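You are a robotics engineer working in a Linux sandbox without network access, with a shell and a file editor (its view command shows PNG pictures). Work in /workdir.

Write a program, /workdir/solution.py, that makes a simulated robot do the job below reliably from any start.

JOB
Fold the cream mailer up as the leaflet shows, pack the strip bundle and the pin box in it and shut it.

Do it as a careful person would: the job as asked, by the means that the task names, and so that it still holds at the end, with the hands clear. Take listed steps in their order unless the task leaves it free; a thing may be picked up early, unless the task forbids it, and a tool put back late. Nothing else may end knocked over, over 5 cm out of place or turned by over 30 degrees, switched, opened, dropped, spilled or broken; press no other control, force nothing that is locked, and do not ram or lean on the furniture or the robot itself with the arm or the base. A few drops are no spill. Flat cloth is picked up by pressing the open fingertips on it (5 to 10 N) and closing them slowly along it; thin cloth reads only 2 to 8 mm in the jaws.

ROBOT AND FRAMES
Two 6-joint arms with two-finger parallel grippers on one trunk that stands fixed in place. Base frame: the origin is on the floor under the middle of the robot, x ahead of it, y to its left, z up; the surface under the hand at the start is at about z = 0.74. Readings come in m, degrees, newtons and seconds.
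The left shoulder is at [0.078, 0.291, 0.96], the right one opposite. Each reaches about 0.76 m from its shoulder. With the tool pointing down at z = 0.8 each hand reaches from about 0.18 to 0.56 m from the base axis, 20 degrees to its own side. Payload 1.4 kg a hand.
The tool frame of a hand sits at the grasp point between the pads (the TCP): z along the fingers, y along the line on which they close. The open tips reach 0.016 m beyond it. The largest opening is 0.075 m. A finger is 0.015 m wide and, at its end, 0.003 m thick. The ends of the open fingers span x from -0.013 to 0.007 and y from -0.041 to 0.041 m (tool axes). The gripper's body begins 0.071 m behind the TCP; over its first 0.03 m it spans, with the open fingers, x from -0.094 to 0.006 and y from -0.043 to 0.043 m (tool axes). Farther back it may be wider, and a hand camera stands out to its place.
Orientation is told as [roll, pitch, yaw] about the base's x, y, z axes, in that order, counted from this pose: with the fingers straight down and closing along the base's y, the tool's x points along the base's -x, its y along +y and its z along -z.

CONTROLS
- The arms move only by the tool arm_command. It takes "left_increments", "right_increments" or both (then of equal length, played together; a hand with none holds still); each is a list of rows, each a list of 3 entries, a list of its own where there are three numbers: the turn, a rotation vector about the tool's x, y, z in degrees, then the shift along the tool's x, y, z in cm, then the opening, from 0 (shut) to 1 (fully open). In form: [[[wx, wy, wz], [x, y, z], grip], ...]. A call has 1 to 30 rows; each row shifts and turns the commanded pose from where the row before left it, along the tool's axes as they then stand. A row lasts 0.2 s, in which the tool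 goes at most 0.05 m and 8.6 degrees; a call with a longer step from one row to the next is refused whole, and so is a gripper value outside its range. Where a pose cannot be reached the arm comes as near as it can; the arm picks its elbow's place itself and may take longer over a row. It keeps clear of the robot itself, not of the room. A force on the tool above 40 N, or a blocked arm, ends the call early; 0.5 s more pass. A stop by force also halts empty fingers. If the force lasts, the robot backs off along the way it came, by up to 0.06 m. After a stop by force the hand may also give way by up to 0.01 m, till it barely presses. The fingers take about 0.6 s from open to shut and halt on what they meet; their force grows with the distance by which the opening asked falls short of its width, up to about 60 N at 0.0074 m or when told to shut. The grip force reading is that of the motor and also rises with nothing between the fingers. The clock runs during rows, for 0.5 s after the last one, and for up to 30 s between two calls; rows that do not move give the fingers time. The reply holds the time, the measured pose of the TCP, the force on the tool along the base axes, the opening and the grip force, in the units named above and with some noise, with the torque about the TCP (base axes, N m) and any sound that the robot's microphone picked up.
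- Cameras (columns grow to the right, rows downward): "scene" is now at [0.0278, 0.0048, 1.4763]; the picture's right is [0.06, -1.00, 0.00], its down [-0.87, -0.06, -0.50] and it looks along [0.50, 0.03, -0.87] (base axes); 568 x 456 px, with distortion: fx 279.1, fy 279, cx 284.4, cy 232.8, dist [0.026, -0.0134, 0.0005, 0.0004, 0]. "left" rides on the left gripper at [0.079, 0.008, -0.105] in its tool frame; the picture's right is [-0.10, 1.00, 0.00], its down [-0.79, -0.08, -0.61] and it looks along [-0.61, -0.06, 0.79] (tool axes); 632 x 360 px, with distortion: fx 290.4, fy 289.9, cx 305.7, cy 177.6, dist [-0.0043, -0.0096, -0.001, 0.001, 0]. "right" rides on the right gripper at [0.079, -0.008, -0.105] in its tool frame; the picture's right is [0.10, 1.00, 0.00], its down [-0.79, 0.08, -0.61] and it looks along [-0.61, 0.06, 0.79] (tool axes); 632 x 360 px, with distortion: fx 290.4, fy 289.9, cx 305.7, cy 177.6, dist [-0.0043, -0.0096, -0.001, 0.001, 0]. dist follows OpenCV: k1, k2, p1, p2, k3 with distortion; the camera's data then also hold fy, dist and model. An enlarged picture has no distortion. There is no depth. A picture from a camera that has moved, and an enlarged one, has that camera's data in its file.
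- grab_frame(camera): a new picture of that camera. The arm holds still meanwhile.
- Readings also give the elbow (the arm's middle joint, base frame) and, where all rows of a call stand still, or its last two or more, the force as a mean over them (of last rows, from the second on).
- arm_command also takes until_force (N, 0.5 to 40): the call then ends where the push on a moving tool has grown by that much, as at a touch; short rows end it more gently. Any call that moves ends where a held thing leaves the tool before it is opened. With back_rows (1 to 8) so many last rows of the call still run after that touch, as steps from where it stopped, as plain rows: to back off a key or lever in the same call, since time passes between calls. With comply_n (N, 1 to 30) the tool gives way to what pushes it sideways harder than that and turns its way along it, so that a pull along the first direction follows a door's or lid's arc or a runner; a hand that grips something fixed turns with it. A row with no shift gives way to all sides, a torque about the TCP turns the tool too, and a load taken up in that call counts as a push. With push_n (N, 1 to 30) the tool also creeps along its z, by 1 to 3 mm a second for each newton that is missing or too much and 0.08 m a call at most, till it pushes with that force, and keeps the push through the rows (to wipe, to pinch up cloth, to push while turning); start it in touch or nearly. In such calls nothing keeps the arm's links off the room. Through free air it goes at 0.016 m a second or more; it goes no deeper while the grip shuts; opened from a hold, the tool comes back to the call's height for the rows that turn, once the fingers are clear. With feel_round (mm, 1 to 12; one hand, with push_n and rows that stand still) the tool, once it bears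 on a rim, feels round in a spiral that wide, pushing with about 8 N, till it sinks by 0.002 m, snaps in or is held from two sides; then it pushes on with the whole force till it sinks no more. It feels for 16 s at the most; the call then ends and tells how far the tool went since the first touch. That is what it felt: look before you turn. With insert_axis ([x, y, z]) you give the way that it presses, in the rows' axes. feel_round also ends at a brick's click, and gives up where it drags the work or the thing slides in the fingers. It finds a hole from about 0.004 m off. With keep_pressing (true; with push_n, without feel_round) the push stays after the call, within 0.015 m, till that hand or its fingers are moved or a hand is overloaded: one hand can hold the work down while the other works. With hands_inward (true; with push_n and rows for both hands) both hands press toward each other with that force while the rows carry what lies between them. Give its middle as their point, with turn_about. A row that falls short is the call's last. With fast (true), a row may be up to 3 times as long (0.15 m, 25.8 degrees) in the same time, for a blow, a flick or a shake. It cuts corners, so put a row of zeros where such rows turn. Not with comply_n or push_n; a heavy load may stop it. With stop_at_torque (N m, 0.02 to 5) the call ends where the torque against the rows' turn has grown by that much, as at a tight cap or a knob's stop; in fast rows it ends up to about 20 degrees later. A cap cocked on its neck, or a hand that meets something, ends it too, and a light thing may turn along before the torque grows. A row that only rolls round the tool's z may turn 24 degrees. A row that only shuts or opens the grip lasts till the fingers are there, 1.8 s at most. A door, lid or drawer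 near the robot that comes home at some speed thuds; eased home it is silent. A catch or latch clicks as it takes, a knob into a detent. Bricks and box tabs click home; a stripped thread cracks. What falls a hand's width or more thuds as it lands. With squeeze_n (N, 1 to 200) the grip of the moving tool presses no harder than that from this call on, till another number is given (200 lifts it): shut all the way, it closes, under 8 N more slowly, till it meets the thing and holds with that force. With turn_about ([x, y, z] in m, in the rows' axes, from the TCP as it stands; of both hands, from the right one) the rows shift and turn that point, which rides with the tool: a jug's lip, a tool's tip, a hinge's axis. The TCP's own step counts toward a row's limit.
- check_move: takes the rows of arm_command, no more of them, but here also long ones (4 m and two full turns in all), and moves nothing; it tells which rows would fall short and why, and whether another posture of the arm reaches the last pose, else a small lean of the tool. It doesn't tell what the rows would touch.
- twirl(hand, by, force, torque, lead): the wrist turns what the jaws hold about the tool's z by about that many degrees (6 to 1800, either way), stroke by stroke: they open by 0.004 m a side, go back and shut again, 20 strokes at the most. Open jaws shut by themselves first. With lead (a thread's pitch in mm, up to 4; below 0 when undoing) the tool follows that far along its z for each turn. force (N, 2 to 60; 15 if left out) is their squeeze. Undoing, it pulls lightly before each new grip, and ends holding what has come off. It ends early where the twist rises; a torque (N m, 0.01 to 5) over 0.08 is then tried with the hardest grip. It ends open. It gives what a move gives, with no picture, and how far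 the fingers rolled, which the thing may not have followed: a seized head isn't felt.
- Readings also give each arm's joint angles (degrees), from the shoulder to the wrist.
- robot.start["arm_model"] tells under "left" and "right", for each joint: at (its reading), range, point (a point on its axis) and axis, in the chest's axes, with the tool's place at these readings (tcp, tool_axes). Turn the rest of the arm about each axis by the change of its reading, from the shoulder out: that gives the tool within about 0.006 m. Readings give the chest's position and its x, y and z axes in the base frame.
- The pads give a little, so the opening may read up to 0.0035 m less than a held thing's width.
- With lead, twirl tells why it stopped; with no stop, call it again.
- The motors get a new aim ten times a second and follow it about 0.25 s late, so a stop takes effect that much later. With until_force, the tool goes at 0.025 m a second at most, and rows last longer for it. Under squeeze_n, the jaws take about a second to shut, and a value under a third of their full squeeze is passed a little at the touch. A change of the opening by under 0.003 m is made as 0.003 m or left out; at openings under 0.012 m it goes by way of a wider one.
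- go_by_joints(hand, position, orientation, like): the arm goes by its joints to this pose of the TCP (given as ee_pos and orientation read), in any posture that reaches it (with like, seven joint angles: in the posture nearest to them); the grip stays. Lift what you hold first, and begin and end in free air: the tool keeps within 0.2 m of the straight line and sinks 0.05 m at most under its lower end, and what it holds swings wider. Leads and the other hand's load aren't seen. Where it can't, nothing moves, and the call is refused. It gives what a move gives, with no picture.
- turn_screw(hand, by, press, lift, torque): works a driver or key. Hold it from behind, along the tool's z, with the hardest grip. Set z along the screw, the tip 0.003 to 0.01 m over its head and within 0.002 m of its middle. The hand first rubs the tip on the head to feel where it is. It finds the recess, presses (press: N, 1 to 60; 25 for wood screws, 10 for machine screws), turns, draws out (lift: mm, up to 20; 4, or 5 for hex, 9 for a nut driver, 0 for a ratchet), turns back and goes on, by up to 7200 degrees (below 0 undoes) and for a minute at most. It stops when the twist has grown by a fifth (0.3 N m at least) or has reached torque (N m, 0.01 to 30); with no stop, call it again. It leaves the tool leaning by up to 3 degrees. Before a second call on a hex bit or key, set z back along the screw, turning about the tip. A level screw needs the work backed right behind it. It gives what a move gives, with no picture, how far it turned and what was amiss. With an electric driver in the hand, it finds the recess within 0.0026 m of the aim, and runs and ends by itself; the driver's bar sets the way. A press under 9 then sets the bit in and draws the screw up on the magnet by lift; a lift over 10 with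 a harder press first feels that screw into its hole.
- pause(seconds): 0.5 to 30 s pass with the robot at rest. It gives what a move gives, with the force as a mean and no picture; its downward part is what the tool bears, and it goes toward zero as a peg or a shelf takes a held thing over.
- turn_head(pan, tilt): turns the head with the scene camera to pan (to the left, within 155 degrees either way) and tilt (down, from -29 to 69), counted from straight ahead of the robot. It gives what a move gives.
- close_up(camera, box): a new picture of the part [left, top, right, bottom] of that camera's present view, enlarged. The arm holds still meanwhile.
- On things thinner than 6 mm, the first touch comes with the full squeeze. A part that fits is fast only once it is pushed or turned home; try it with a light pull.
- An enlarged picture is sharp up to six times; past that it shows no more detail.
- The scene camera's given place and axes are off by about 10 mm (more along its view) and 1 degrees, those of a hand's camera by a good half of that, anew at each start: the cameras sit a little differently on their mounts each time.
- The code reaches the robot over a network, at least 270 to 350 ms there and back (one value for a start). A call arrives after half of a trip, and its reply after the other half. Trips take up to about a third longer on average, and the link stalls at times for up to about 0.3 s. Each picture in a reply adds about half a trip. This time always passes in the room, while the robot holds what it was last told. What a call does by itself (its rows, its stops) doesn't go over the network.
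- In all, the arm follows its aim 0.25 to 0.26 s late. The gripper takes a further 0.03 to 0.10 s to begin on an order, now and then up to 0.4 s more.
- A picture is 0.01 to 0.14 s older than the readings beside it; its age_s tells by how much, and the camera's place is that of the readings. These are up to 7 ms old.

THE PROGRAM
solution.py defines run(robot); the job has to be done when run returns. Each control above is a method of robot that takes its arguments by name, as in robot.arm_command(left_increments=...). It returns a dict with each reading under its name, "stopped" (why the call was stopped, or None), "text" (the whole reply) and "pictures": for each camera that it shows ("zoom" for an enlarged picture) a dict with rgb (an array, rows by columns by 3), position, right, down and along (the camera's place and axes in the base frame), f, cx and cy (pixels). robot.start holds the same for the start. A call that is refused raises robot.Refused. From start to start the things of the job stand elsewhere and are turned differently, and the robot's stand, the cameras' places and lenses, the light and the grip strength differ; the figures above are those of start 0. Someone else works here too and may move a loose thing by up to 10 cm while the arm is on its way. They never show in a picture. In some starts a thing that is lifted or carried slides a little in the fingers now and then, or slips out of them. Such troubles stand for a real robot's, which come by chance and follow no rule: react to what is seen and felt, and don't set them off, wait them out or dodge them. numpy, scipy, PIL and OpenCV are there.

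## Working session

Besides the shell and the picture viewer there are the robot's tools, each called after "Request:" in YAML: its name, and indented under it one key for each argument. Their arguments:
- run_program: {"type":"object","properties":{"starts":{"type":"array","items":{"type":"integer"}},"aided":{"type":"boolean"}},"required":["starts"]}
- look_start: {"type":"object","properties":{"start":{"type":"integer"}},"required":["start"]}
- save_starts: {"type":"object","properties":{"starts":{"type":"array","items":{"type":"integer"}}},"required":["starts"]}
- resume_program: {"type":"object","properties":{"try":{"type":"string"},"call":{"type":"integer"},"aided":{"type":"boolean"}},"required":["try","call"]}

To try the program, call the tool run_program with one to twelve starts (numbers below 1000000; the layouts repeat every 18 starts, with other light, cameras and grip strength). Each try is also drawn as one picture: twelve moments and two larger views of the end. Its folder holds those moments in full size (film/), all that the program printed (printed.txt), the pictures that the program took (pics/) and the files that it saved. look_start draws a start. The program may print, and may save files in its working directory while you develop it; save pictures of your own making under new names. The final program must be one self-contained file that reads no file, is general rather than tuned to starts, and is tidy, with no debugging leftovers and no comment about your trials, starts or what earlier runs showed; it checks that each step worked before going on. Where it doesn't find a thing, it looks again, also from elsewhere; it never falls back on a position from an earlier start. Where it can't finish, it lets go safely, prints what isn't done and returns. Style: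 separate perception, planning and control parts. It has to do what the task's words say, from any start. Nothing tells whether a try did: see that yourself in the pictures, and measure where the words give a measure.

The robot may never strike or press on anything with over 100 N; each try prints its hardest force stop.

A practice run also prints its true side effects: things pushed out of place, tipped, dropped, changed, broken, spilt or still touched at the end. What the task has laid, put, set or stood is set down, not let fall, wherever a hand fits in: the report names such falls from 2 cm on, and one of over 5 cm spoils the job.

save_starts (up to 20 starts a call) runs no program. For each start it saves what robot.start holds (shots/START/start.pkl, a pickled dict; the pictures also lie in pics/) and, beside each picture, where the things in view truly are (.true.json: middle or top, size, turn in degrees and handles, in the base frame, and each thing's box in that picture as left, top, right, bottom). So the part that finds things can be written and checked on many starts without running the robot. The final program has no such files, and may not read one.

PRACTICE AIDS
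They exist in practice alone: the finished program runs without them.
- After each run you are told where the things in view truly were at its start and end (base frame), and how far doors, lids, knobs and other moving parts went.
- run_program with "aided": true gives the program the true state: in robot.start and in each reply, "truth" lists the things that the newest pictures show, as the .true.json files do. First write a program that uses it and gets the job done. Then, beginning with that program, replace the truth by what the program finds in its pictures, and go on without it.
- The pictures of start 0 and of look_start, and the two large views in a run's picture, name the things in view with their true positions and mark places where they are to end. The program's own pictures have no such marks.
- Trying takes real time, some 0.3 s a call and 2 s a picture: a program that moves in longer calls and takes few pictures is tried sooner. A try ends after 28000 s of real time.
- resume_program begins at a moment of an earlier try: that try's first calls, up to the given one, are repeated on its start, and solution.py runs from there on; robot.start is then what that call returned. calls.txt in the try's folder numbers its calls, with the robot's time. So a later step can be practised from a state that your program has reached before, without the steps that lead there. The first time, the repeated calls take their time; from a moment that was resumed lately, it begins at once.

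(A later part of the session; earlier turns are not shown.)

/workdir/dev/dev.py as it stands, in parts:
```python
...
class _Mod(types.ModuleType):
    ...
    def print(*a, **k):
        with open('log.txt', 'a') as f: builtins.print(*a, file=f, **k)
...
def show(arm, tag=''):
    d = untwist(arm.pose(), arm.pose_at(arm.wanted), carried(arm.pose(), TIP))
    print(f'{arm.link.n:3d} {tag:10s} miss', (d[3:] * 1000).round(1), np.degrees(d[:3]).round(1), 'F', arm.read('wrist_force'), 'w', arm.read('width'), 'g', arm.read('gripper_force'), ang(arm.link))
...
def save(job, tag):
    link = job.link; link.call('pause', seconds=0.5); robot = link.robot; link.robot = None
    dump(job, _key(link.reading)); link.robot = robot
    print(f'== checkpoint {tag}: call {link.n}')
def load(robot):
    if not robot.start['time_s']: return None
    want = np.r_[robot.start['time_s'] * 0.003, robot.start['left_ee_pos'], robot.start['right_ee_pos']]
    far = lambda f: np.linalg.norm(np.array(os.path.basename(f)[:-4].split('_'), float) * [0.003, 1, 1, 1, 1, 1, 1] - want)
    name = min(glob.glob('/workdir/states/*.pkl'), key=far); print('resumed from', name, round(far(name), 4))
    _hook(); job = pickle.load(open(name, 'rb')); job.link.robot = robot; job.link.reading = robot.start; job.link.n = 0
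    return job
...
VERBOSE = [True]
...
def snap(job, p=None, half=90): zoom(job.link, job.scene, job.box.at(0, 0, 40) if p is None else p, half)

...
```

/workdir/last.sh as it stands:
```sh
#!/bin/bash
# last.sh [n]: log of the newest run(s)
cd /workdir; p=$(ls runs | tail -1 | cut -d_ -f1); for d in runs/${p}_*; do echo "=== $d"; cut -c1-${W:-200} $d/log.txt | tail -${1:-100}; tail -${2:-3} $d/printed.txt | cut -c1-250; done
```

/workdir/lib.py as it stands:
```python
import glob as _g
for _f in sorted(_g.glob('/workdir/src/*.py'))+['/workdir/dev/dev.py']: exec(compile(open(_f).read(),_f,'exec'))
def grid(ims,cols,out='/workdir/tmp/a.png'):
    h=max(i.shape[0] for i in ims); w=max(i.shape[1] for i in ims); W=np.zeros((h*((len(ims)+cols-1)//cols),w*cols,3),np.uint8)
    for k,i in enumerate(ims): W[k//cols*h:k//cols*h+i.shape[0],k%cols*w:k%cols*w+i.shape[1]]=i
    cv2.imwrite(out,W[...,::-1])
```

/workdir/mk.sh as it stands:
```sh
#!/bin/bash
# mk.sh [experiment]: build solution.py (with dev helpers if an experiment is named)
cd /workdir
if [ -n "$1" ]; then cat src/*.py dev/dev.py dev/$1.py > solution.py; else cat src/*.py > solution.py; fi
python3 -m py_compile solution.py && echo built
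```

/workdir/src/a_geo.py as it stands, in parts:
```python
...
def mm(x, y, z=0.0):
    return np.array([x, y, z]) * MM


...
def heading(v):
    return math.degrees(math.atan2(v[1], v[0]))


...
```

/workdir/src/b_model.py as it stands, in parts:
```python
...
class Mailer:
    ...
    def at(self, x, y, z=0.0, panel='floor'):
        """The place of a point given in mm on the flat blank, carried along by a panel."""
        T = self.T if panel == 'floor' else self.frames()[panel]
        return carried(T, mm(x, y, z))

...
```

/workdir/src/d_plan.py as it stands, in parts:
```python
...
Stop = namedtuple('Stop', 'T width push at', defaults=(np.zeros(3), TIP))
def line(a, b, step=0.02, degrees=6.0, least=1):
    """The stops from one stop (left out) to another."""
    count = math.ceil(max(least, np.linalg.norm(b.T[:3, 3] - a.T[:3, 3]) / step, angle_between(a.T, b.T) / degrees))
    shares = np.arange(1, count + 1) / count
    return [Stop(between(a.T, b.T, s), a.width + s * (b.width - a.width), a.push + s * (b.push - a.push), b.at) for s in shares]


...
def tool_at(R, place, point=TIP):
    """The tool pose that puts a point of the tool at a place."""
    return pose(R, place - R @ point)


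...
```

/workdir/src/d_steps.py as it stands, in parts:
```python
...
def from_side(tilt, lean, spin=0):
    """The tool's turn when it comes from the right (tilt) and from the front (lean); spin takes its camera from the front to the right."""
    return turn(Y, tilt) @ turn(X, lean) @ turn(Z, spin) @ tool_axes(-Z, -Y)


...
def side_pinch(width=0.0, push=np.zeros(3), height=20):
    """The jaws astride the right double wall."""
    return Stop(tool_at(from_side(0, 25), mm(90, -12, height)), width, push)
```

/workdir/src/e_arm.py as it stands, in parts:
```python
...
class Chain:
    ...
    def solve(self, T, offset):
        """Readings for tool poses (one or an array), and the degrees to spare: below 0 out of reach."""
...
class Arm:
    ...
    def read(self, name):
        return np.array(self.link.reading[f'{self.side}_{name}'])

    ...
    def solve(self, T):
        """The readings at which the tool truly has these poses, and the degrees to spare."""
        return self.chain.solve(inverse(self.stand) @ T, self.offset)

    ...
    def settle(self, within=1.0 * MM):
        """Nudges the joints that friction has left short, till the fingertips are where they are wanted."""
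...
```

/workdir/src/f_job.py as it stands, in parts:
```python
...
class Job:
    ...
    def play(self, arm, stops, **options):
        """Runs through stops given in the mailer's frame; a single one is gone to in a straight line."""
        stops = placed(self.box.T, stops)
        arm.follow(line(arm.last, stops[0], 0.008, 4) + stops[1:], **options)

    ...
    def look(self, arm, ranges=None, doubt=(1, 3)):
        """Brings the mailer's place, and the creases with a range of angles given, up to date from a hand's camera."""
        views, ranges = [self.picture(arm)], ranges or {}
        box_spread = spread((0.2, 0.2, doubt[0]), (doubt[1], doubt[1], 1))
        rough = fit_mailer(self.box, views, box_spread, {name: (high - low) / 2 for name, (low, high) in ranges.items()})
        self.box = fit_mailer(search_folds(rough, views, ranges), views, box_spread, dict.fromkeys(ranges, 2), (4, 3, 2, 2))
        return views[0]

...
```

```bash
cd /workdir; cat runs/049_start12/log.txt | cut -c1-260; cat runs/049_start12/printed.txt | tail -30; ls runs/049_start12 runs/049_start12/pics; cat tmp/ikmap.py tmp/opt.py tools.py
```

```text
resumed from /workdir/states/361.5_0.3198_0.3048_0.7824_0.3769_0.1773_0.7872.pkl 0.0004
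  1 r1184      miss [-5.   3.9 -2.5] [0.9 0.8 0.5] F [-1.2  2.2 10.7] w 0.0084 g 50.9 front=88 back=86 ear_f+=90 ear_b+=90 outer+=90 top+=70 inner+=111 wing+=1 ear_b-=-10 top-=1 | [0.387, 0.257, 0.743] -81.0 t1
  2 r1185      miss [-4.8  4.2 -2. ] [1.  0.7 0.5] F [ 0.9  4.2 10.8] w 0.0088 g 22.8 front=89 back=86 ear_f+=90 ear_b+=90 outer+=90 top+=70 inner+=110 wing+=1 ear_b-=-10 top-=1 | [0.387, 0.257, 0.743] -81.0 t1
  3 r1186      miss [-4.9  4.1 -2.4] [1.  0.7 0.5] F [-0.1  4.2  9.4] w 0.0091 g 11.4 front=89 back=86 ear_f+=90 ear_b+=90 outer+=90 top+=72 inner+=108 wing+=1 ear_b-=-10 top-=1 | [0.388, 0.257, 0.743] -81.0 t1
  4 r1187      miss [-5.5  3.7 -4.4] [0.9 0.9 0.5] F [-1.3  0.2  7.1] w 0.0095 g 6.4 front=89 back=86 ear_f+=90 ear_b+=90 outer+=90 top+=80 inner+=101 wing+=1 ear_b-=-10 top-=1 | [0.387, 0.257, 0.743] -81.0 t1
  5 r1188      miss [-3.   4.  -1.8] [1.1 0.5 0.3] F [-0.7  2.9  1.8] w 0.0088 g 51.5 front=89 back=86 ear_f+=90 ear_b+=90 outer+=90 top+=80 inner+=101 wing+=1 ear_b-=-10 top-=1 | [0.387, 0.257, 0.743] -81.0 t1
  6 r1189      miss [-0.7  1.7 -1. ] [0.7 0.3 0.3] F [ 0.3  2.7 -1.5] w 0.0301 g 0.1 front=89 back=86 ear_f+=90 ear_b+=90 outer+=90 top+=80 inner+=99 wing+=1 ear_b-=-10 top-=1 | [0.387, 0.257, 0.743] -81.0 t1
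  7 r1190      miss [-0.4 -1.6 -5.1] [-0.5  0.2 -0. ] F [4.4 7.9 0.3] w 0.0301 g 0.0 front=89 back=85 ear_f+=90 ear_b+=90 outer+=90 top+=80 inner+=100 wing+=1 ear_b-=-10 top-=1 | [0.387, 0.256, 0.743] -81.0 t1
runs/049_start12:
calls.txt
film
film.png
log.txt
pics
printed.txt
solution.py

runs/049_start12/pics:
198_zoom.json
198_zoom.png
exec(open('/workdir/lib.py').read())
s0=pickle.load(open('/workdir/shots/12/start.pkl','rb'))
CH=Chain(s0['arm_model']['left'],np.array(s0['chest position']))
def P(x,y,z=0): return np.array([x,y,z],float)*MM
RS=np.arange(.20,.561,.03); YS=np.arange(-180,180,10)
def fmap(Ts):
    Ts=np.array(Ts); B=np.array([[pose(turn(Z,y),[.06+r,.3,.7415]) for y in YS] for r in RS])
    return CH.solve(B[:,:,None]@Ts,0)[1].min(-1)
def showmap(name,*maps):
    print(name); print('     '+''.join('%-3d'%(y//10) if y%30==0 else '' for y in YS))
    for i,r in enumerate(RS):
        print('%.2f '%r+'  |  '.join(''.join('#' if v>12 else '+' if v>5 else '-' if v>0 else '.' for v in M[i]) for M in maps))
def axes(along,xdir):
    z=unit(along); x=unit(xdir-z*(xdir@z)); return np.c_[x,np.cross(z,x),z]
from scipy.spatial import ConvexHull
PARTN=['A1','A2','A3','A4','B1','B2','B3','B4','rack','motor','cam','stalk']
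def cloud(step=2.0):
    out={}
    for n in NAMES:
        o=SHAPE.outline[n]; lo,hi=o.min(0),o.max(0)
        g=np.stack(np.meshgrid(np.arange(lo[0],hi[0],step*MM),np.arange(lo[1],hi[1],step*MM)),-1).reshape(-1,2); g=g[in_polygon(g,o)]
        e=[a+s*(b-a) for a,b in zip(o,np.roll(o,-1,0)) for s in np.linspace(0,1,int(np.linalg.norm(b-a)/MM)+2)]
        g=np.r_[g,e]; out[n]=np.r_[np.c_[g,0*g[:,0]+HALF],np.c_[g,0*g[:,0]-HALF]]
    return out
CLOUD=cloud(3)
def clear(T,w,angles,limit=6,box=np.eye(4)):
    """pairs closer than limit mm. fingers: +y = P, -y = N"""
    fr=Mailer(box,angles).frames(); W=inverse(T); res=[]
    pts={n:carried(W@fr[n],CLOUD[n]) for n in NAMES}
    for k,part in enumerate(hand_parts(w)):
        nm=['P1','P2','P3','P4','N1','N2','N3','N4','rack','motor','cam','stalk'][k]
        E=ConvexHull(part).equations; lo,hi=part.min(0)-limit*MM,part.max(0)+limit*MM
        z=(carried(T,part)[:,2].min()+HALF)/MM
        if z<limit: res.append((nm,'table',z))
        for n,p in pts.items():
            p=p[np.all((p>lo)&(p<hi),1)]
            if len(p):
                d=(p@E[:,:3].T+E[:,3]).max(1).min()/MM
                if d<limit: res.append((nm,n,d))
    return ' '.join(f'{a}:{b}={d:.0f}' for a,b,d in res)
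def pmap(Ts,w=0.0,head=-15):
    """IK spare, limited by the platform"""
    Ts=np.array(Ts); B=np.array([[pose(turn(Z,y+head),np.array([.06,.3,.7415])+r*level(head)) for y in YS] for r in RS])
    T=B[:,:,None]@Ts; q,s=CH.solve(T,0); b=hand_balls(w)
    c=b[:,:3]@np.swapaxes(T[...,:3,:3],-1,-2)+T[...,None,:3,3]
    gap=(np.maximum(c[...,0]-PLATFORM[0],c[...,2]-PLATFORM[1])-b[:,3]).min(-1)
    return np.minimum(s,gap*1000-3).min(-1)
def mini(name,maps,lo=-60,hi=60,r0=.29,r1=.47):
    k=(YS>=lo)&(YS<=hi); print(name,f'(yaw_rel {lo}..{hi})')
    for i,r in enumerate(RS):
        if r0-.001<=r<=r1+.001: print('%.2f '%r+' | '.join(''.join('#' if v>12 else '+' if v>5 else '-' if v>0 else '.' for v in M[i][k]) for M in maps))
CR=Chain(s0['arm_model']['right'],np.array(s0['chest position']))
XS=np.arange(.28,.461,.03); YY=np.arange(.34,-.01,-.03)
def wmap(ch,stops,yaw):
    Ts=np.array([s.T for s in stops]); B=np.array([[pose(turn(Z,yaw),[x,y,.7415]) for y in YY] for x in XS[::-1]])
    T=B[:,:,None]@Ts; q,s=ch.solve(T,0); b=hand_balls(.03)
    c=b[:,:3]@np.swapaxes(T[...,:3,:3],-1,-2)+T[...,None,:3,3]
    gap=(np.maximum(c[...,0]-PLATFORM[0],c[...,2]-PLATFORM[1])-b[:,3]).min(-1)
    return np.minimum(s,gap*1000-3).min(-1)
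def wshow(name,maps):
    print(name,'(cols y=.34...01)')
    for i,x in enumerate(XS[::-1]): print('%.2f '%x+' | '.join(''.join('#' if v>12 else '+' if v>5 else '-' if v>0 else '.' for v in M[i]) for M in maps))
def hands(a,b):
    A,B=hand_balls(a.width),hand_balls(b.width)
    return round(1000*(cdist(carried(a.T,A[:,:3]),carried(b.T,B[:,:3]))-A[:,3:]-B[:,3]).min())
exec(open('/workdir/tmp/ikmap.py').read())
from functools import lru_cache
@lru_cache(None)
def hp(w): return surface(hand_parts(w),0.004)
def tree(angles,only=None,skip=()):
    fr=Mailer(np.eye(4),angles).frames()
    return cKDTree(np.vstack([carried(fr[n],CLOUD[n]) for n in NAMES if n not in skip and (only is None or n in only)]))
def gap(T,w,tr,far=0.0,cap=.02):
    p=hp(w)
    if far: p=p[np.linalg.norm((p-TIP)*[1,0,1],axis=1)>far]
    p=carried(T,p); return min(tr.query(p,distance_upper_bound=cap)[0].min(),cap,p[:,2].min()+HALF)*1000
def spare(ch,stops,places,w=0.0):
    Ts=np.array([s.T for s in stops]); B=np.array([pose(turn(Z,a),[x,y,.7415]) for x,y,a in places])
    T=B[:,None]@Ts; q,s=ch.solve(T,0); b=hand_balls(w)
    c=b[:,:3]@np.swapaxes(T[...,:3,:3],-1,-2)+T[...,None,:3,3]
    g=(np.maximum(c[...,0]-PLATFORM[0],c[...,2]-PLATFORM[1])-b[:,3]).min(-1)
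    return np.minimum(s,g*1000-3).min()
def climb(f,x0,sd,n=400,seed=0):
    rng=np.random.default_rng(seed); x=np.array(x0,float); best=f(x)
    for i in range(n):
        y=x+rng.normal(size=len(x))*sd*rng.choice([1,.4,.15]); v=f(y)
        if v>best: x,best=y,v
    return x.round(),round(best,1)
import sys,glob,os
from PIL import Image, ImageDraw
def sheet(files,out='tmp/a.png',cols=3,scale=1.0):
    ims=[Image.open(f).convert('RGB') for f in files]
    ims=[i.resize((int(i.width*scale),int(i.height*scale)),Image.LANCZOS) for i in ims]
    w=max(i.width for i in ims); h=max(i.height for i in ims)
    rows=(len(ims)+cols-1)//cols
    W=Image.new('RGB',(w*min(cols,len(ims)),h*rows))
    for k,(i,f) in enumerate(zip(ims,files)):
        ImageDraw.Draw(i).text((3,3),os.path.basename(f)[:-4],fill=(255,255,0))
        W.paste(i,((k%cols)*w,(k//cols)*h))
    W.save(out)
if __name__=='__main__':
    a=sys.argv[1:]
    cols=3;scale=1.0
    while a and a[0].startswith('-'):
        if a[0]=='-c': cols=int(a[1])
        if a[0]=='-s': scale=float(a[1])
        a=a[2:]
    sheet(a,cols=cols,scale=scale)
```

View /workdir/start0/pics/000_scene.png

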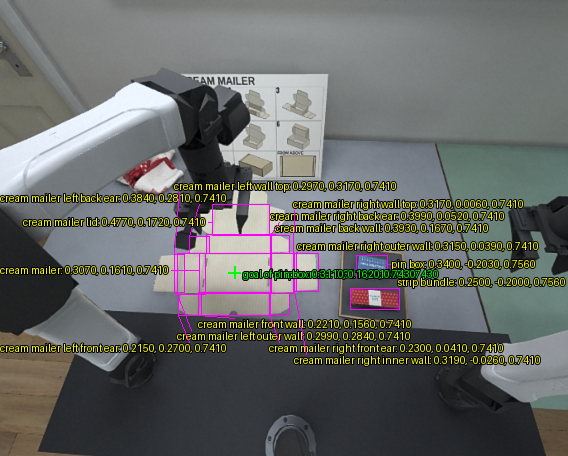

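View /workdir/runs/049_start12/pics/198_zoom.png

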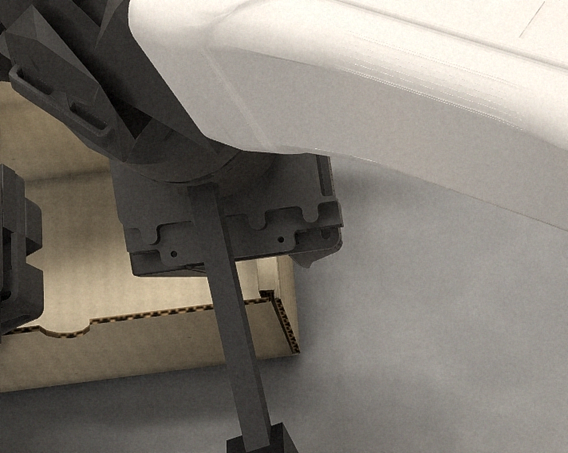

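```bash
cd /workdir; tail -5 runs/049_start12/calls.txt; cat runs/048_start12/log.txt | cut -c1-230; cat lib.py; python3 -c "
import json
d=json.load(open('shots/12/pics/000_scene.true.json'))
for t in (d if isinstance(d,list) else d.get('things',d)): print(t)
" | cut -c1-420
```

```text
153 368.9 s arm_command
154 370.5 s arm_command
155 372.4 s arm_command
156 374.4 s arm_command
157 374.7 s close_up
resumed from /workdir/states/320.3_0.3170_0.2994_0.7787_0.3710_0.1080_0.8001.pkl 0.0003
  2            miss [-1.8 -0.4 -3.4] [ 0.1 -0.2  0.3] F [ 3.4  3.  -3. ] w 0.0 g 39.0 front=91 back=87 ear_f+=99 ear_b+=92 wing+=1 ear_b-=-10 | [0.384, 0.251, 0.741] -81.0 t0
  4 seen       miss [-2.6 -1.5 -1.6] [-0.5  0.2  0.1] F [ 2.   0.2 -2.8] w 0.0 g 38.8 front=91 back=86 ear_f+=99 ear_b-=-10 outer-=3 top-=4 inner-=1 | [0.385, 0.254, 0.76] -81.0 t8
  7 seen       miss [-0.5  1.7  3.4] [ 0.7 -0.2  0.5] F [-0.4 -3.6 -2.8] w 0.0 g 38.9 front=87 back=85 ear_f+=99 ear_b+=92 outer+=25 top+=9 inner+=8 wing+=1 ear_b-=-10 outer-=2 top-=1 | [0.389, 0.253, 0.746] -81.0 t3
 10 seen       miss [-0.9  2.6  1.8] [ 0.5 -0.1  0.2] F [-5.  -5.6  0.8] w 0.0073 g 0.0 front=87 back=84 ear_f+=99 ear_b+=92 outer+=85 top+=6 inner+=6 wing+=1 ear_b-=-10 outer-=1 top-=1 | [0.389, 0.255, 0.744] -81.0 t2
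== checkpoint up: call 12
 13 seen       miss [-1.5  4.1  6.1] [ 1.  -0.4  0.5] F [-2.4 -7.3  4.4] w 0.0483 g 0.6 front=87 back=84 ear_f+=99 ear_b+=94 outer+=91 top+=30 inner+=13 wing+=1 outer-=1 top-=1 | [0.389, 0.255, 0.744] -81.0 t2
 15 seen       miss [-2.3 -0.3 -4.8] [0.  0.6 0. ] F [-2.9 -4.9  3.1] w 0.0514 g 0.2 front=88 back=84 ear_f+=99 ear_b+=92 outer+=86 top+=88 inner+=11 wing+=1 ear_b-=-10 outer-=1 top-=1 | [0.388, 0.256, 0.744] -81.0 t2
 17 seen       miss [-2.  -1.6 -5.7] [-0.5  0.5 -0. ] F [-1.  -3.8  2.2] w 0.0444 g 0.1 front=88 back=86 ear_f+=92 ear_b+=91 outer+=89 top+=97 inner+=41 wing+=1 ear_b-=-10 outer-=1 top-=1 | [0.388, 0.256, 0.744] -81.0 t1
 19 seen       miss [-3.   6.4 -0.3] [ 1.6  1.2 -0.1] F [ -5.  -10.2   3.3] w 0.0234 g 18.9 front=88 back=86 ear_f+=89 ear_b+=90 outer+=89 top+=96 inner+=65 wing+=1 ear_b-=-10 outer-=1 top-=1 | [0.387, 0.256, 0.744] -81.0 t1
 21 seen       miss [-2.5  4.9  1.2] [1.  0.5 0.2] F [1.4 5.9 1.1] w 0.0084 g 51.3 front=88 back=86 ear_f+=90 ear_b+=90 outer+=90 top+=69 inner+=111 wing+=1 ear_b-=-10 top-=1 | [0.387, 0.257, 0.743] -81.0 t1
== checkpoint rolled: call 23
import glob as _g
for _f in sorted(_g.glob('/workdir/src/*.py'))+['/workdir/dev/dev.py']: exec(compile(open(_f).read(),_f,'exec'))
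def grid(ims,cols,out='/workdir/tmp/a.png'):
    h=max(i.shape[0] for i in ims); w=max(i.shape[1] for i in ims); W=np.zeros((h*((len(ims)+cols-1)//cols),w*cols,3),np.uint8)
    for k,i in enumerate(ims): W[k//cols*h:k//cols*h+i.shape[0],k%cols*w:k%cols*w+i.shape[1]]=i
    cv2.imwrite(out,W[...,::-1])
{'name': 'cream mailer', 'centre': [0.396, 0.21, 0.741], 'size': [0.186, 0.113, 0.003], 'yaw': 9.0, 'tilt': 0, 'foot_top_z': [0.74, 0.743], 'box': [187, 164, 233, 230]}
{'name': 'strip bundle', 'centre': [0.318, -0.092, 0.756], 'size': [0.115, 0.038, 0.017], 'yaw': 101.0, 'tilt': 0, 'foot_top_z': [0.748, 0.765], 'box': [297, 209, 343, 232]}
{'name': 'cream mailer inside', 'top': [0.396, 0.214, 0.743], 'size': [0.142, 0.086], 'yaw': 9.0}
{'name': 'pin box', 'centre': [0.406, -0.074, 0.756], 'size': [0.075, 0.045, 0.017], 'yaw': 94.0, 'tilt': 0, 'foot_top_z': [0.748, 0.765], 'box': [298, 181, 328, 200]}
{'name': 'cream mailer left back ear', 'centre': [0.27, 0.276, 0.741], 'handles': [[0.251, 0.269, 0.741]], 'moves': 'turns', 'axis': [-0.16, 0.99, 0.0], 'pivot': [0.294, 0.282, 0.741], 'now': 0.0, 'shut_open': [90.0, 0.0], 'box': [168, 228, 190, 249]}
{'name': 'cream mailer left outer wall', 'centre': [0.275, 0.191, 0.741], 'moves': 'turns', 'axis': [-0.16, 0.99, 0.0], 'pivot': [0.304, 0.195, 0.741], 'now': -0.0, 'shut_open': [90.0, 0.0], 'box': [190, 224, 235, 251]}
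{'name': 'cream mailer back wall', 'centre': [0.383, 0.295, 0.741], 'moves': 'turns', 'axis': [0.99, 0.16, 0.0], 'pivot': [0.387, 0.266, 0.741], 'now': -0.0, 'shut_open': [90.0, 0.0], 'box': [167, 170, 190, 232]}
{'name': 'cream mailer left wall top', 'centre': [0.242, 0.186, 0.741], 'moves': 'turns', 'axis': [-0.16, 0.99, 0.0], 'pivot': [0.246, 0.186, 0.741], 'now': 0.0, 'shut_open': [90.0, 0.0], 'box': [192, 244, 234, 252]}
{'name': 'cream mailer left lid wing', 'centre': [0.267, 0.363, 0.741], 'handles': [[0.245, 0.371, 0.741]], 'moves': 'turns', 'axis': [-0.16, 0.99, 0.0], 'pivot': [0.289, 0.364, 0.741], 'now': 0.0, 'shut_open': [90.0, 0.0], 'box': [127, 229, 167, 251]}
{'name': 'cream mailer left inner wall', 'centre': [0.21, 0.181, 0.741], 'handles': [[0.189, 0.177, 0.741]], 'moves': 'turns', 'axis': [-0.16, 0.99, 0.0], 'pivot': [0.239, 0.185, 0.741], 'now': 0.0, 'shut_open': [90.0, 0.0], 'box': [192, 247, 235, 268]}
{'name': 'cream mailer lid', 'centre': [0.37, 0.378, 0.741], 'moves': 'turns', 'axis': [0.99, 0.16, 0.0], 'pivot': [0.378, 0.324, 0.741], 'now': -0.0, 'shut_open': [90.0, 0.0], 'box': [124, 175, 167, 234]}
{'name': 'cream mailer left front ear', 'centre': [0.296, 0.108, 0.741], 'handles': [[0.276, 0.109, 0.741]], 'moves': 'turns', 'axis': [-0.16, 0.99, 0.0], 'pivot': [0.321, 0.11, 0.741], 'now': -0.0, 'shut_open': [90.0, 0.0], 'box': [234, 220, 254, 241]}
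{'name': 'cream mailer front wall', 'centre': [0.41, 0.125, 0.741], 'moves': 'turns', 'axis': [-0.99, -0.16, 0.0], 'pivot': [0.405, 0.154, 0.741], 'now': 0.0, 'shut_open': [90.0, 0.0], 'box': [227, 163, 254, 223]}
{'name': 'cream mailer right back ear', 'centre': [0.496, 0.311, 0.741], 'handles': [[0.516, 0.311, 0.741]], 'moves': 'turns', 'axis': [0.16, -0.99, 0.0], 'pivot': [0.471, 0.31, 0.741], 'now': 0.0, 'shut_open': [90.0, 0.0], 'box': [176, 155, 186, 172]}
{'name': 'cream mailer tuck flap', 'centre': [0.357, 0.458, 0.741], 'handles': [[0.354, 0.476, 0.741]], 'moves': 'turns', 'axis': [0.99, 0.16, 0.0], 'pivot': [0.361, 0.432, 0.741], 'now': -0.0, 'shut_open': [90.0, 0.0], 'box': [105, 182, 127, 234]}
{'name': 'cream mailer right lid wing', 'centre': [0.472, 0.395, 0.741], 'handles': [[0.49, 0.41, 0.741]], 'moves': 'turns', 'axis': [0.16, -0.99, 0.0], 'pivot': [0.451, 0.389, 0.741], 'now': 0.0, 'shut_open': [90.0, 0.0], 'box': [134, 166, 162, 179]}
```

```bash
cd /workdir; cat > dev/e24.py <<'EOF'
def run(robot):
    job=load(robot); L,R,link=job.left,job.right,job.link; VERBOSE[0]=True
    try:
        job.play(R,[side_pinch(0,-f*Z) for f in (3,6,9,12,12)])
        job.play(R,[side_pinch(0,-12*Z)]*8,squeeze_n=4)
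        job.play(R,[side_pinch(0,-3*Z)]*3,squeeze_n=200)
        job.play(R,[side_pinch(w,-0*Z) for w in (.012,.02,.02,.02)])
        job.play(R,line(side_pinch(.02),side_pinch(.02,height=75)))
        top=lambda z,f=0: Stop(tool_at(from_side(20,0,60),mm(88.5,-5,z)),0.0,-f*Z)
        job.play(R,[top(72)]*3); R.settle(); show(R)
        job.play(R,[top(z) for z in (68,64,62)])
        for f in (4,8,12,16,20):
            job.play(R,[top(61,f)]*3); print(link.reading['text'][-300:] if f==20 else '')
        job.play(R,[top(61),top(70),top(90),top(110)]); snap(job,job.box.at(90,0,40), 50)
        job.look(R); save(job,'pressed')
    except Trouble as e:
        print('TROUBLE', e)
EOF
./mk.sh e24
```

```text
built
```

Request:
resume_program:
  try: "048_start12"
  call: 149
  aided: true

```text
start 12: the program ran to its end; ended at 369 s after 4 calls; force stops 0; side effects: kit box front is still touched; picture: runs/050_start12/film.png
truly, at the start (base frame, m): cream mailer middle [0.396, 0.21, 0.741], turned 9.0 degrees; strip bundle middle [0.318, -0.092, 0.756], turned 101.0 degrees; cream mailer inside top [0.396, 0.214, 0.743], turned 9.0 degrees; pin box middle [0.406, -0.074, 0.756], turned 94.0 degrees; cream mailer left back ear middle [0.27, 0.276, 0.741], turned to 0.0 degrees (shut 90.0, open 0.0); cream mailer left outer wall middle [0.275, 0.191, 0.741], turned to -0.0 degrees (shut 90.0, open 0.0); cream mailer back wall middle [0.383, 0.295, 0.741], turned to -0.0 degrees (shut 90.0, open 0.0); cream mailer left wall top middle [0.242, 0.186, 0.741], turned to 0.0 degrees (shut 90.0, open 0.0); cream mailer left lid wing middle [0.267, 0.363, 0.741], turned to 0.0 degrees (shut 90.0, open 0.0); cream mailer left inner wall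 middle [0.21, 0.181, 0.741], turned to 0.0 degrees (shut 90.0, open 0.0); cream mailer lid middle [0.37, 0.378, 0.741], turned to -0.0 degrees (shut 90.0, open 0.0); cream mailer left front ear middle [0.296, 0.108, 0.741], turned to -0.0 degrees (shut 90.0, open 0.0); cream mailer front wall middle [0.41, 0.125, 0.741], turned to 0.0 degrees (shut 90.0, open 0.0); cream mailer right back ear middle [0.496, 0.311, 0.741], turned to 0.0 degrees (shut 90.0, open 0.0); cream mailer tuck flap middle [0.357, 0.458, 0.741], turned to -0.0 degrees (shut 90.0, open 0.0); cream mailer right lid wing middle [0.472, 0.395, 0.741], turned to 0.0 degrees (shut 90.0, open 0.0)
truly, at the end (base frame, m): cream mailer middle [0.387, 0.257, 0.743], turned -81.0 degrees; cream mailer inside top [0.391, 0.257, 0.745], turned -81.0 degrees; pin box middle [0.406, -0.074, 0.756], turned 94.0 degrees; cream mailer right front ear middle [0.37, 0.162, 0.77], turned to 89.5 degrees (shut 90.0, open 0.0); cream mailer right outer wall middle [0.402, 0.164, 0.771], turned to 89.6 degrees (shut 90.0, open 0.0); cream mailer right inner wall middle [0.401, 0.171, 0.773], turned to 98.9 degrees (shut 90.0, open 0.0); cream mailer right wall top middle [0.401, 0.167, 0.801], turned to 80.3 degrees (shut 90.0, open 0.0); cream mailer front wall middle [0.331, 0.248, 0.773], turned to 89.0 degrees (shut 90.0, open 0.0); cream mailer right back ear middle [0.433, 0.172, 0.771], turned to 89.5 degrees (shut 90.0, open 0.0); cream mailer left front ear middle [0.313, 0.361, 0.773], turned to 0.2 degrees (shut 90.0, open 0.0); cream mailer left outer wall middle [0.368, 0.378, 0.746], turned to 0.7 degrees (shut 90.0, open 0.0); cream mailer right lid wing middle [0.463, 0.162, 0.856], turned to 1.4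 degrees (shut 90.0, open 0.0); cream mailer left wall top middle [0.363, 0.411, 0.747], turned to 1.2 degrees (shut 90.0, open 0.0); cream mailer back wall middle [0.444, 0.265, 0.773], turned to 87.9 degrees (shut 90.0, open 0.0); cream mailer left back ear middle [0.431, 0.379, 0.773], turned to -10.4 degrees (shut 90.0, open 0.0); cream mailer left inner wall middle [0.358, 0.443, 0.749], turned to 1.3 degrees (shut 90.0, open 0.0)
truly, parts that move: cream mailer left back ear turns from 90 (shut) to 0 (open) degrees: 0 at the start, -10.4 to 0 on the way, -10.4 at the end; cream mailer left outer wall turns from 90 (shut) to 0 (open) degrees: -0 at the start, -0 to 0.7 on the way, 0.7 at the end; cream mailer back wall turns from 90 (shut) to 0 (open) degrees: -0 at the start, -0 to 87.9 on the way, 87.9 at the end; cream mailer left wall top turns from 90 (shut) to 0 (open) degrees: 0 at the start, 0 to 1.2 on the way, 1.2 at the end; cream mailer left lid wing turns from 90 (shut) to 0 (open) degrees: 0 at the start, 0 to 0 on the way, 0 at the end; cream mailer left inner wall turns from 90 (shut) to 0 (open) degrees: 0 at the start, 0 to 1.3 on the way, 1.3 at the end; cream mailer lid turns from 90 (shut) to 0 (open) degrees: -0 at the start, -0 to -0 on the way, -0 at the end; cream mailer left front ear turns from 90 (shut) to 0 (open) degrees: -0 at the start, -0 to 0.2 on the way, 0.2 at the end
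```

```bash
cd /workdir; W=230 ./last.sh
```

```text
=== runs/050_start12
resumed from /workdir/states/361.5_0.3198_0.3048_0.7824_0.3769_0.1773_0.7872.pkl 0.0004
  1 r1184      miss [-4.9  4.1 -2. ] [1.  0.8 0.4] F [ 0.4  5.3 11.1] w 0.0084 g 50.9 front=89 back=86 ear_f+=90 ear_b+=90 outer+=90 top+=70 inner+=110 wing+=1 ear_b-=-10 top-=1 inner-=1 | [0.387, 0.257, 0.743] -81.0 t1
   # 2 heard: click, click
  2 r1185      miss [-5.3  3.4 -3.9] [0.8 0.9 0.5] F [-1.2  0.1  8.3] w 0.0095 g 6.1 front=89 back=88 ear_f+=90 ear_b+=90 outer+=90 top+=80 inner+=100 wing+=1 ear_b-=-10 top-=1 inner-=1 | [0.387, 0.257, 0.743] -81.0 t1
  3 r1186      miss [-3.   4.  -1.8] [1.1 0.5 0.3] F [-2.2 -1.  -0.2] w 0.0088 g 51.1 front=89 back=88 ear_f+=90 ear_b+=90 outer+=90 top+=80 inner+=100 wing+=1 ear_b-=-10 top-=1 inner-=1 | [0.387, 0.257, 0.743] -81.0 t1
  4 r1187      miss [-1.6  1.6 -0.2] [0.5 0.3 0.4] F [-2.3 -2.2 -1.9] w 0.0199 g 0.1 front=89 back=88 ear_f+=90 ear_b+=90 outer+=90 top+=80 inner+=99 wing+=1 ear_b-=-10 top-=1 inner-=1 | [0.387, 0.257, 0.743] -81.0 t1
TROUBLE the right arm does not reach
```

```bash
cd /workdir; sed -i 's/from_side(20,0,60),mm(88.5,-5,z)/from_side(8,25,0),mm(88.5,-12,z+2.5)/' dev/e24.py; ./mk.sh e24
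```

```text
built
```

Request:
resume_program:
  try: "048_start12"
  call: 149
  aided: true

```text
start 12: the program ran to its end; ended at 369 s after 4 calls; force stops 0; side effects: kit box front is still touched; picture: runs/051_start12/film.png
truly, at the start (base frame, m): cream mailer middle [0.396, 0.21, 0.741], turned 9.0 degrees; strip bundle middle [0.318, -0.092, 0.756], turned 101.0 degrees; cream mailer inside top [0.396, 0.214, 0.743], turned 9.0 degrees; pin box middle [0.406, -0.074, 0.756], turned 94.0 degrees; cream mailer left back ear middle [0.27, 0.276, 0.741], turned to 0.0 degrees (shut 90.0, open 0.0); cream mailer left outer wall middle [0.275, 0.191, 0.741], turned to -0.0 degrees (shut 90.0, open 0.0); cream mailer back wall middle [0.383, 0.295, 0.741], turned to -0.0 degrees (shut 90.0, open 0.0); cream mailer left wall top middle [0.242, 0.186, 0.741], turned to 0.0 degrees (shut 90.0, open 0.0); cream mailer left lid wing middle [0.267, 0.363, 0.741], turned to 0.0 degrees (shut 90.0, open 0.0); cream mailer left inner wall middle [0.21, 0.181, 0.741], turned to 0.0 degrees (shut 90.0, open 0.0); cream mailer lid middle [0.37, 0.378, 0.741], turned to -0.0 degrees (shut 90.0, open 0.0); cream mailer left front ear middle [0.296, 0.108, 0.741], turned to -0.0 degrees (shut 90.0, open 0.0); cream mailer front wall middle [0.41, 0.125, 0.741], turned to 0.0 degrees (shut 90.0, open 0.0); cream mailer right back ear middle [0.496, 0.311, 0.741], turned to 0.0 degrees (shut 90.0, open 0.0); cream mailer tuck flap middle [0.357, 0.458, 0.741], turned to -0.0 degrees (shut 90.0, open 0.0); cream mailer right lid wing middle [0.472, 0.395, 0.741], turned to 0.0 degrees (shut 90.0, open 0.0)
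truly, at the end (base frame, m): cream mailer middle [0.387, 0.257, 0.743], turned -81.0 degrees; cream mailer inside top [0.391, 0.257, 0.745], turned -81.0 degrees; pin box middle [0.406, -0.074, 0.756], turned 94.0 degrees; cream mailer right front ear middle [0.37, 0.162, 0.77], turned to 89.5 degrees (shut 90.0, open 0.0); cream mailer right outer wall middle [0.402, 0.164, 0.771], turned to 89.6 degrees (shut 90.0, open 0.0); cream mailer right inner wall middle [0.401, 0.171, 0.773], turned to 98.9 degrees (shut 90.0, open 0.0); cream mailer right wall top middle [0.401, 0.167, 0.801], turned to 80.3 degrees (shut 90.0, open 0.0); cream mailer front wall middle [0.331, 0.247, 0.773], turned to 89.0 degrees (shut 90.0, open 0.0); cream mailer right back ear middle [0.433, 0.172, 0.771], turned to 89.5 degrees (shut 90.0, open 0.0); cream mailer left front ear middle [0.313, 0.361, 0.773], turned to 0.2 degrees (shut 90.0, open 0.0); cream mailer left outer wall middle [0.368, 0.378, 0.746], turned to 0.7 degrees (shut 90.0, open 0.0); cream mailer right lid wing middle [0.463, 0.162, 0.856], turned to 1.4 degrees (shut 90.0, open 0.0); cream mailer left wall top middle [0.363, 0.411, 0.747], turned to 1.2 degrees (shut 90.0, open 0.0); cream mailer back wall middle [0.444, 0.265, 0.773], turned to 87.8 degrees (shut 90.0, open 0.0); cream mailer left back ear middle [0.431, 0.379, 0.773], turned to -10.4 degrees (shut 90.0, open 0.0); cream mailer left inner wall middle [0.358, 0.442, 0.749], turned to 1.3 degrees (shut 90.0, open 0.0)
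truly, parts that move: cream mailer left back ear turns from 90 (shut) to 0 (open) degrees: 0 at the start, -10.4 to 0 on the way, -10.4 at the end; cream mailer left outer wall turns from 90 (shut) to 0 (open) degrees: -0 at the start, -0 to 0.7 on the way, 0.7 at the end; cream mailer back wall turns from 90 (shut) to 0 (open) degrees: -0 at the start, -0 to 87.8 on the way, 87.8 at the end; cream mailer left wall top turns from 90 (shut) to 0 (open) degrees: 0 at the start, 0 to 1.2 on the way, 1.2 at the end; cream mailer left lid wing turns from 90 (shut) to 0 (open) degrees: 0 at the start, 0 to 0 on the way, 0 at the end; cream mailer left inner wall turns from 90 (shut) to 0 (open) degrees: 0 at the start, 0 to 1.3 on the way, 1.3 at the end; cream mailer lid turns from 90 (shut) to 0 (open) degrees: -0 at the start, -0 to -0 on the way, -0 at the end; cream mailer left front ear turns from 90 (shut) to 0 (open) degrees: -0 at the start, -0 to 0.2 on the way, 0.2 at the end
```

```bash
cd /workdir; W=230 ./last.sh
```

```text
=== runs/051_start12
resumed from /workdir/states/361.5_0.3198_0.3048_0.7824_0.3769_0.1773_0.7872.pkl 0.0004
  1 r1184      miss [-4.9  4.1 -2. ] [1.  0.8 0.4] F [ 0.4  5.3 11.1] w 0.0084 g 50.9 front=89 back=86 ear_f+=90 ear_b+=90 outer+=90 top+=70 inner+=110 wing+=1 ear_b-=-10 top-=1 inner-=1 | [0.387, 0.257, 0.743] -81.0 t1
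   # 2 heard: click, click
  2 r1185      miss [-5.3  3.4 -3.9] [0.8 0.9 0.5] F [-1.2  0.1  8.3] w 0.0095 g 6.1 front=89 back=88 ear_f+=90 ear_b+=90 outer+=90 top+=80 inner+=100 wing+=1 ear_b-=-10 top-=1 inner-=1 | [0.387, 0.257, 0.743] -81.0 t1
  3 r1186      miss [-2.6  4.  -2.3] [0.9 0.4 0.3] F [-2.5 -1.5 -0.2] w 0.0088 g 51.1 front=89 back=88 ear_f+=90 ear_b+=90 outer+=90 top+=80 inner+=100 wing+=1 ear_b-=-10 top-=1 inner-=1 | [0.387, 0.257, 0.743] -81.0 t1
  4 r1187      miss [-1.2  0.3 -1.3] [0.2 0.4 0.3] F [-2.3 -2.9 -0.3] w 0.0199 g 0.0 front=89 back=88 ear_f+=90 ear_b+=90 outer+=90 top+=80 inner+=99 wing+=1 ear_b-=-10 top-=1 inner-=1 | [0.387, 0.257, 0.743] -81.0 t1
TROUBLE the right arm does not reach
```

```bash
cd /workdir; cat > tmp/m14.py <<'EOF'
exec(open('/workdir/tmp/opt.py').read())
job=pickle.load(open(glob.glob('/workdir/states/361.5*')[0],'rb')); R=job.right; L=job.left
print(job.box.T[:3,3], heading(job.box.T[:3,0]))
for t in (0,10,20,30):
  print(t,[round(float(R.solve(job.box.T@tool_at(from_side(t,l,0),mm(88.5,-12,75)))[1])) for l in (15,25,35,45)])
print([round(float(R.solve(job.box.T@side_pinch(height=h).T)[1])) for h in (20,40,60,75)])
EOF
python3 tmp/m14.py
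```

```text
[0.38 0.25 0.74] -81.34945891312663
0 [-32, -2, 28, 49]
10 [1, 32, 61, 55]
20 [33, 63, 70, 61]
30 [63, 69, 67, 66]
[9, 6, 3, 0]
```

```bash
cd /workdir; sed -i 's/from_side(8,25,0)/from_side(18,25,0)/; s/line(side_pinch(.02),side_pinch(.02,height=75))/line(side_pinch(.02),backed(side_pinch(.02),.065))/' dev/e24.py; ./mk.sh e24
```

```text
built
```

Request:
resume_program:
  try: "048_start12"
  call: 149
  aided: true

```text
start 12: the program ran to its end; ended at 391 s after 20 calls; force stops 0; side effects: kit box front is still touched; picture: runs/052_start12/film.png
truly, at the start (base frame, m): cream mailer middle [0.396, 0.21, 0.741], turned 9.0 degrees; strip bundle middle [0.318, -0.092, 0.756], turned 101.0 degrees; cream mailer inside top [0.396, 0.214, 0.743], turned 9.0 degrees; pin box middle [0.406, -0.074, 0.756], turned 94.0 degrees; cream mailer left back ear middle [0.27, 0.276, 0.741], turned to 0.0 degrees (shut 90.0, open 0.0); cream mailer left outer wall middle [0.275, 0.191, 0.741], turned to -0.0 degrees (shut 90.0, open 0.0); cream mailer back wall middle [0.383, 0.295, 0.741], turned to -0.0 degrees (shut 90.0, open 0.0); cream mailer left wall top middle [0.242, 0.186, 0.741], turned to 0.0 degrees (shut 90.0, open 0.0); cream mailer left lid wing middle [0.267, 0.363, 0.741], turned to 0.0 degrees (shut 90.0, open 0.0); cream mailer left inner wall middle [0.21, 0.181, 0.741], turned to 0.0 degrees (shut 90.0, open 0.0); cream mailer lid middle [0.37, 0.378, 0.741], turned to -0.0 degrees (shut 90.0, open 0.0); cream mailer left front ear middle [0.296, 0.108, 0.741], turned to -0.0 degrees (shut 90.0, open 0.0); cream mailer front wall middle [0.41, 0.125, 0.741], turned to 0.0 degrees (shut 90.0, open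 0.0); cream mailer right back ear middle [0.496, 0.311, 0.741], turned to 0.0 degrees (shut 90.0, open 0.0); cream mailer tuck flap middle [0.357, 0.458, 0.741], turned to -0.0 degrees (shut 90.0, open 0.0); cream mailer right lid wing middle [0.472, 0.395, 0.741], turned to 0.0 degrees (shut 90.0, open 0.0)
truly, at the end (base frame, m): cream mailer middle [0.385, 0.255, 0.743], turned -81.0 degrees; strip bundle middle [0.318, -0.092, 0.756], turned 101.0 degrees; cream mailer inside top [0.388, 0.256, 0.744], turned -81.0 degrees; pin box middle [0.406, -0.074, 0.756], turned 94.0 degrees; cream mailer front wall middle [0.329, 0.246, 0.772], turned to 89.6 degrees (shut 90.0, open 0.0); cream mailer left front ear middle [0.311, 0.36, 0.773], turned to 0.2 degrees (shut 90.0, open 0.0); cream mailer right wall top middle [0.398, 0.165, 0.801], turned to 80.2 degrees (shut 90.0, open 0.0); cream mailer right lid wing middle [0.459, 0.16, 0.856], turned to 1.3 degrees (shut 90.0, open 0.0); cream mailer left outer wall middle [0.366, 0.377, 0.745], turned to 0.7 degrees (shut 90.0, open 0.0); cream mailer right inner wall middle [0.398, 0.169, 0.773], turned to 99.0 degrees (shut 90.0, open 0.0); cream mailer right outer wall middle [0.399, 0.162, 0.771], turned to 89.6 degrees (shut 90.0, open 0.0); cream mailer right front ear middle [0.367, 0.161, 0.77], turned to 89.5 degrees (shut 90.0, open 0.0); cream mailer right back ear middle [0.43, 0.17, 0.771], turned to 89.5 degrees (shut 90.0, open 0.0); cream mailer left wall top middle [0.361, 0.409, 0.746], turned to 1.2 degrees (shut 90.0, open 0.0); cream mailer lid middle [0.444, 0.262, 0.857], turned to 0.6 degrees (shut 90.0, open 0.0); cream mailer back wall middle [0.441, 0.263, 0.773], turned to 88.0 degrees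 (shut 90.0, open 0.0)
truly, parts that move: cream mailer left back ear turns from 90 (shut) to 0 (open) degrees: 0 at the start, -10.4 to 0 on the way, -10.4 at the end; cream mailer left outer wall turns from 90 (shut) to 0 (open) degrees: -0 at the start, -0 to 0.7 on the way, 0.7 at the end; cream mailer back wall turns from 90 (shut) to 0 (open) degrees: -0 at the start, -0 to 88 on the way, 88 at the end; cream mailer left wall top turns from 90 (shut) to 0 (open) degrees: 0 at the start, 0 to 1.2 on the way, 1.2 at the end; cream mailer left lid wing turns from 90 (shut) to 0 (open) degrees: 0 at the start, 0 to 0 on the way, 0 at the end; cream mailer left inner wall turns from 90 (shut) to 0 (open) degrees: 0 at the start, 0 to 1.3 on the way, 1.3 at the end; cream mailer lid turns from 90 (shut) to 0 (open) degrees: -0 at the start, -0 to 0.6 on the way, 0.6 at the end; cream mailer left front ear turns from 90 (shut) to 0 (open) degrees: -0 at the start, -0 to 0.2 on the way, 0.2 at the end
```

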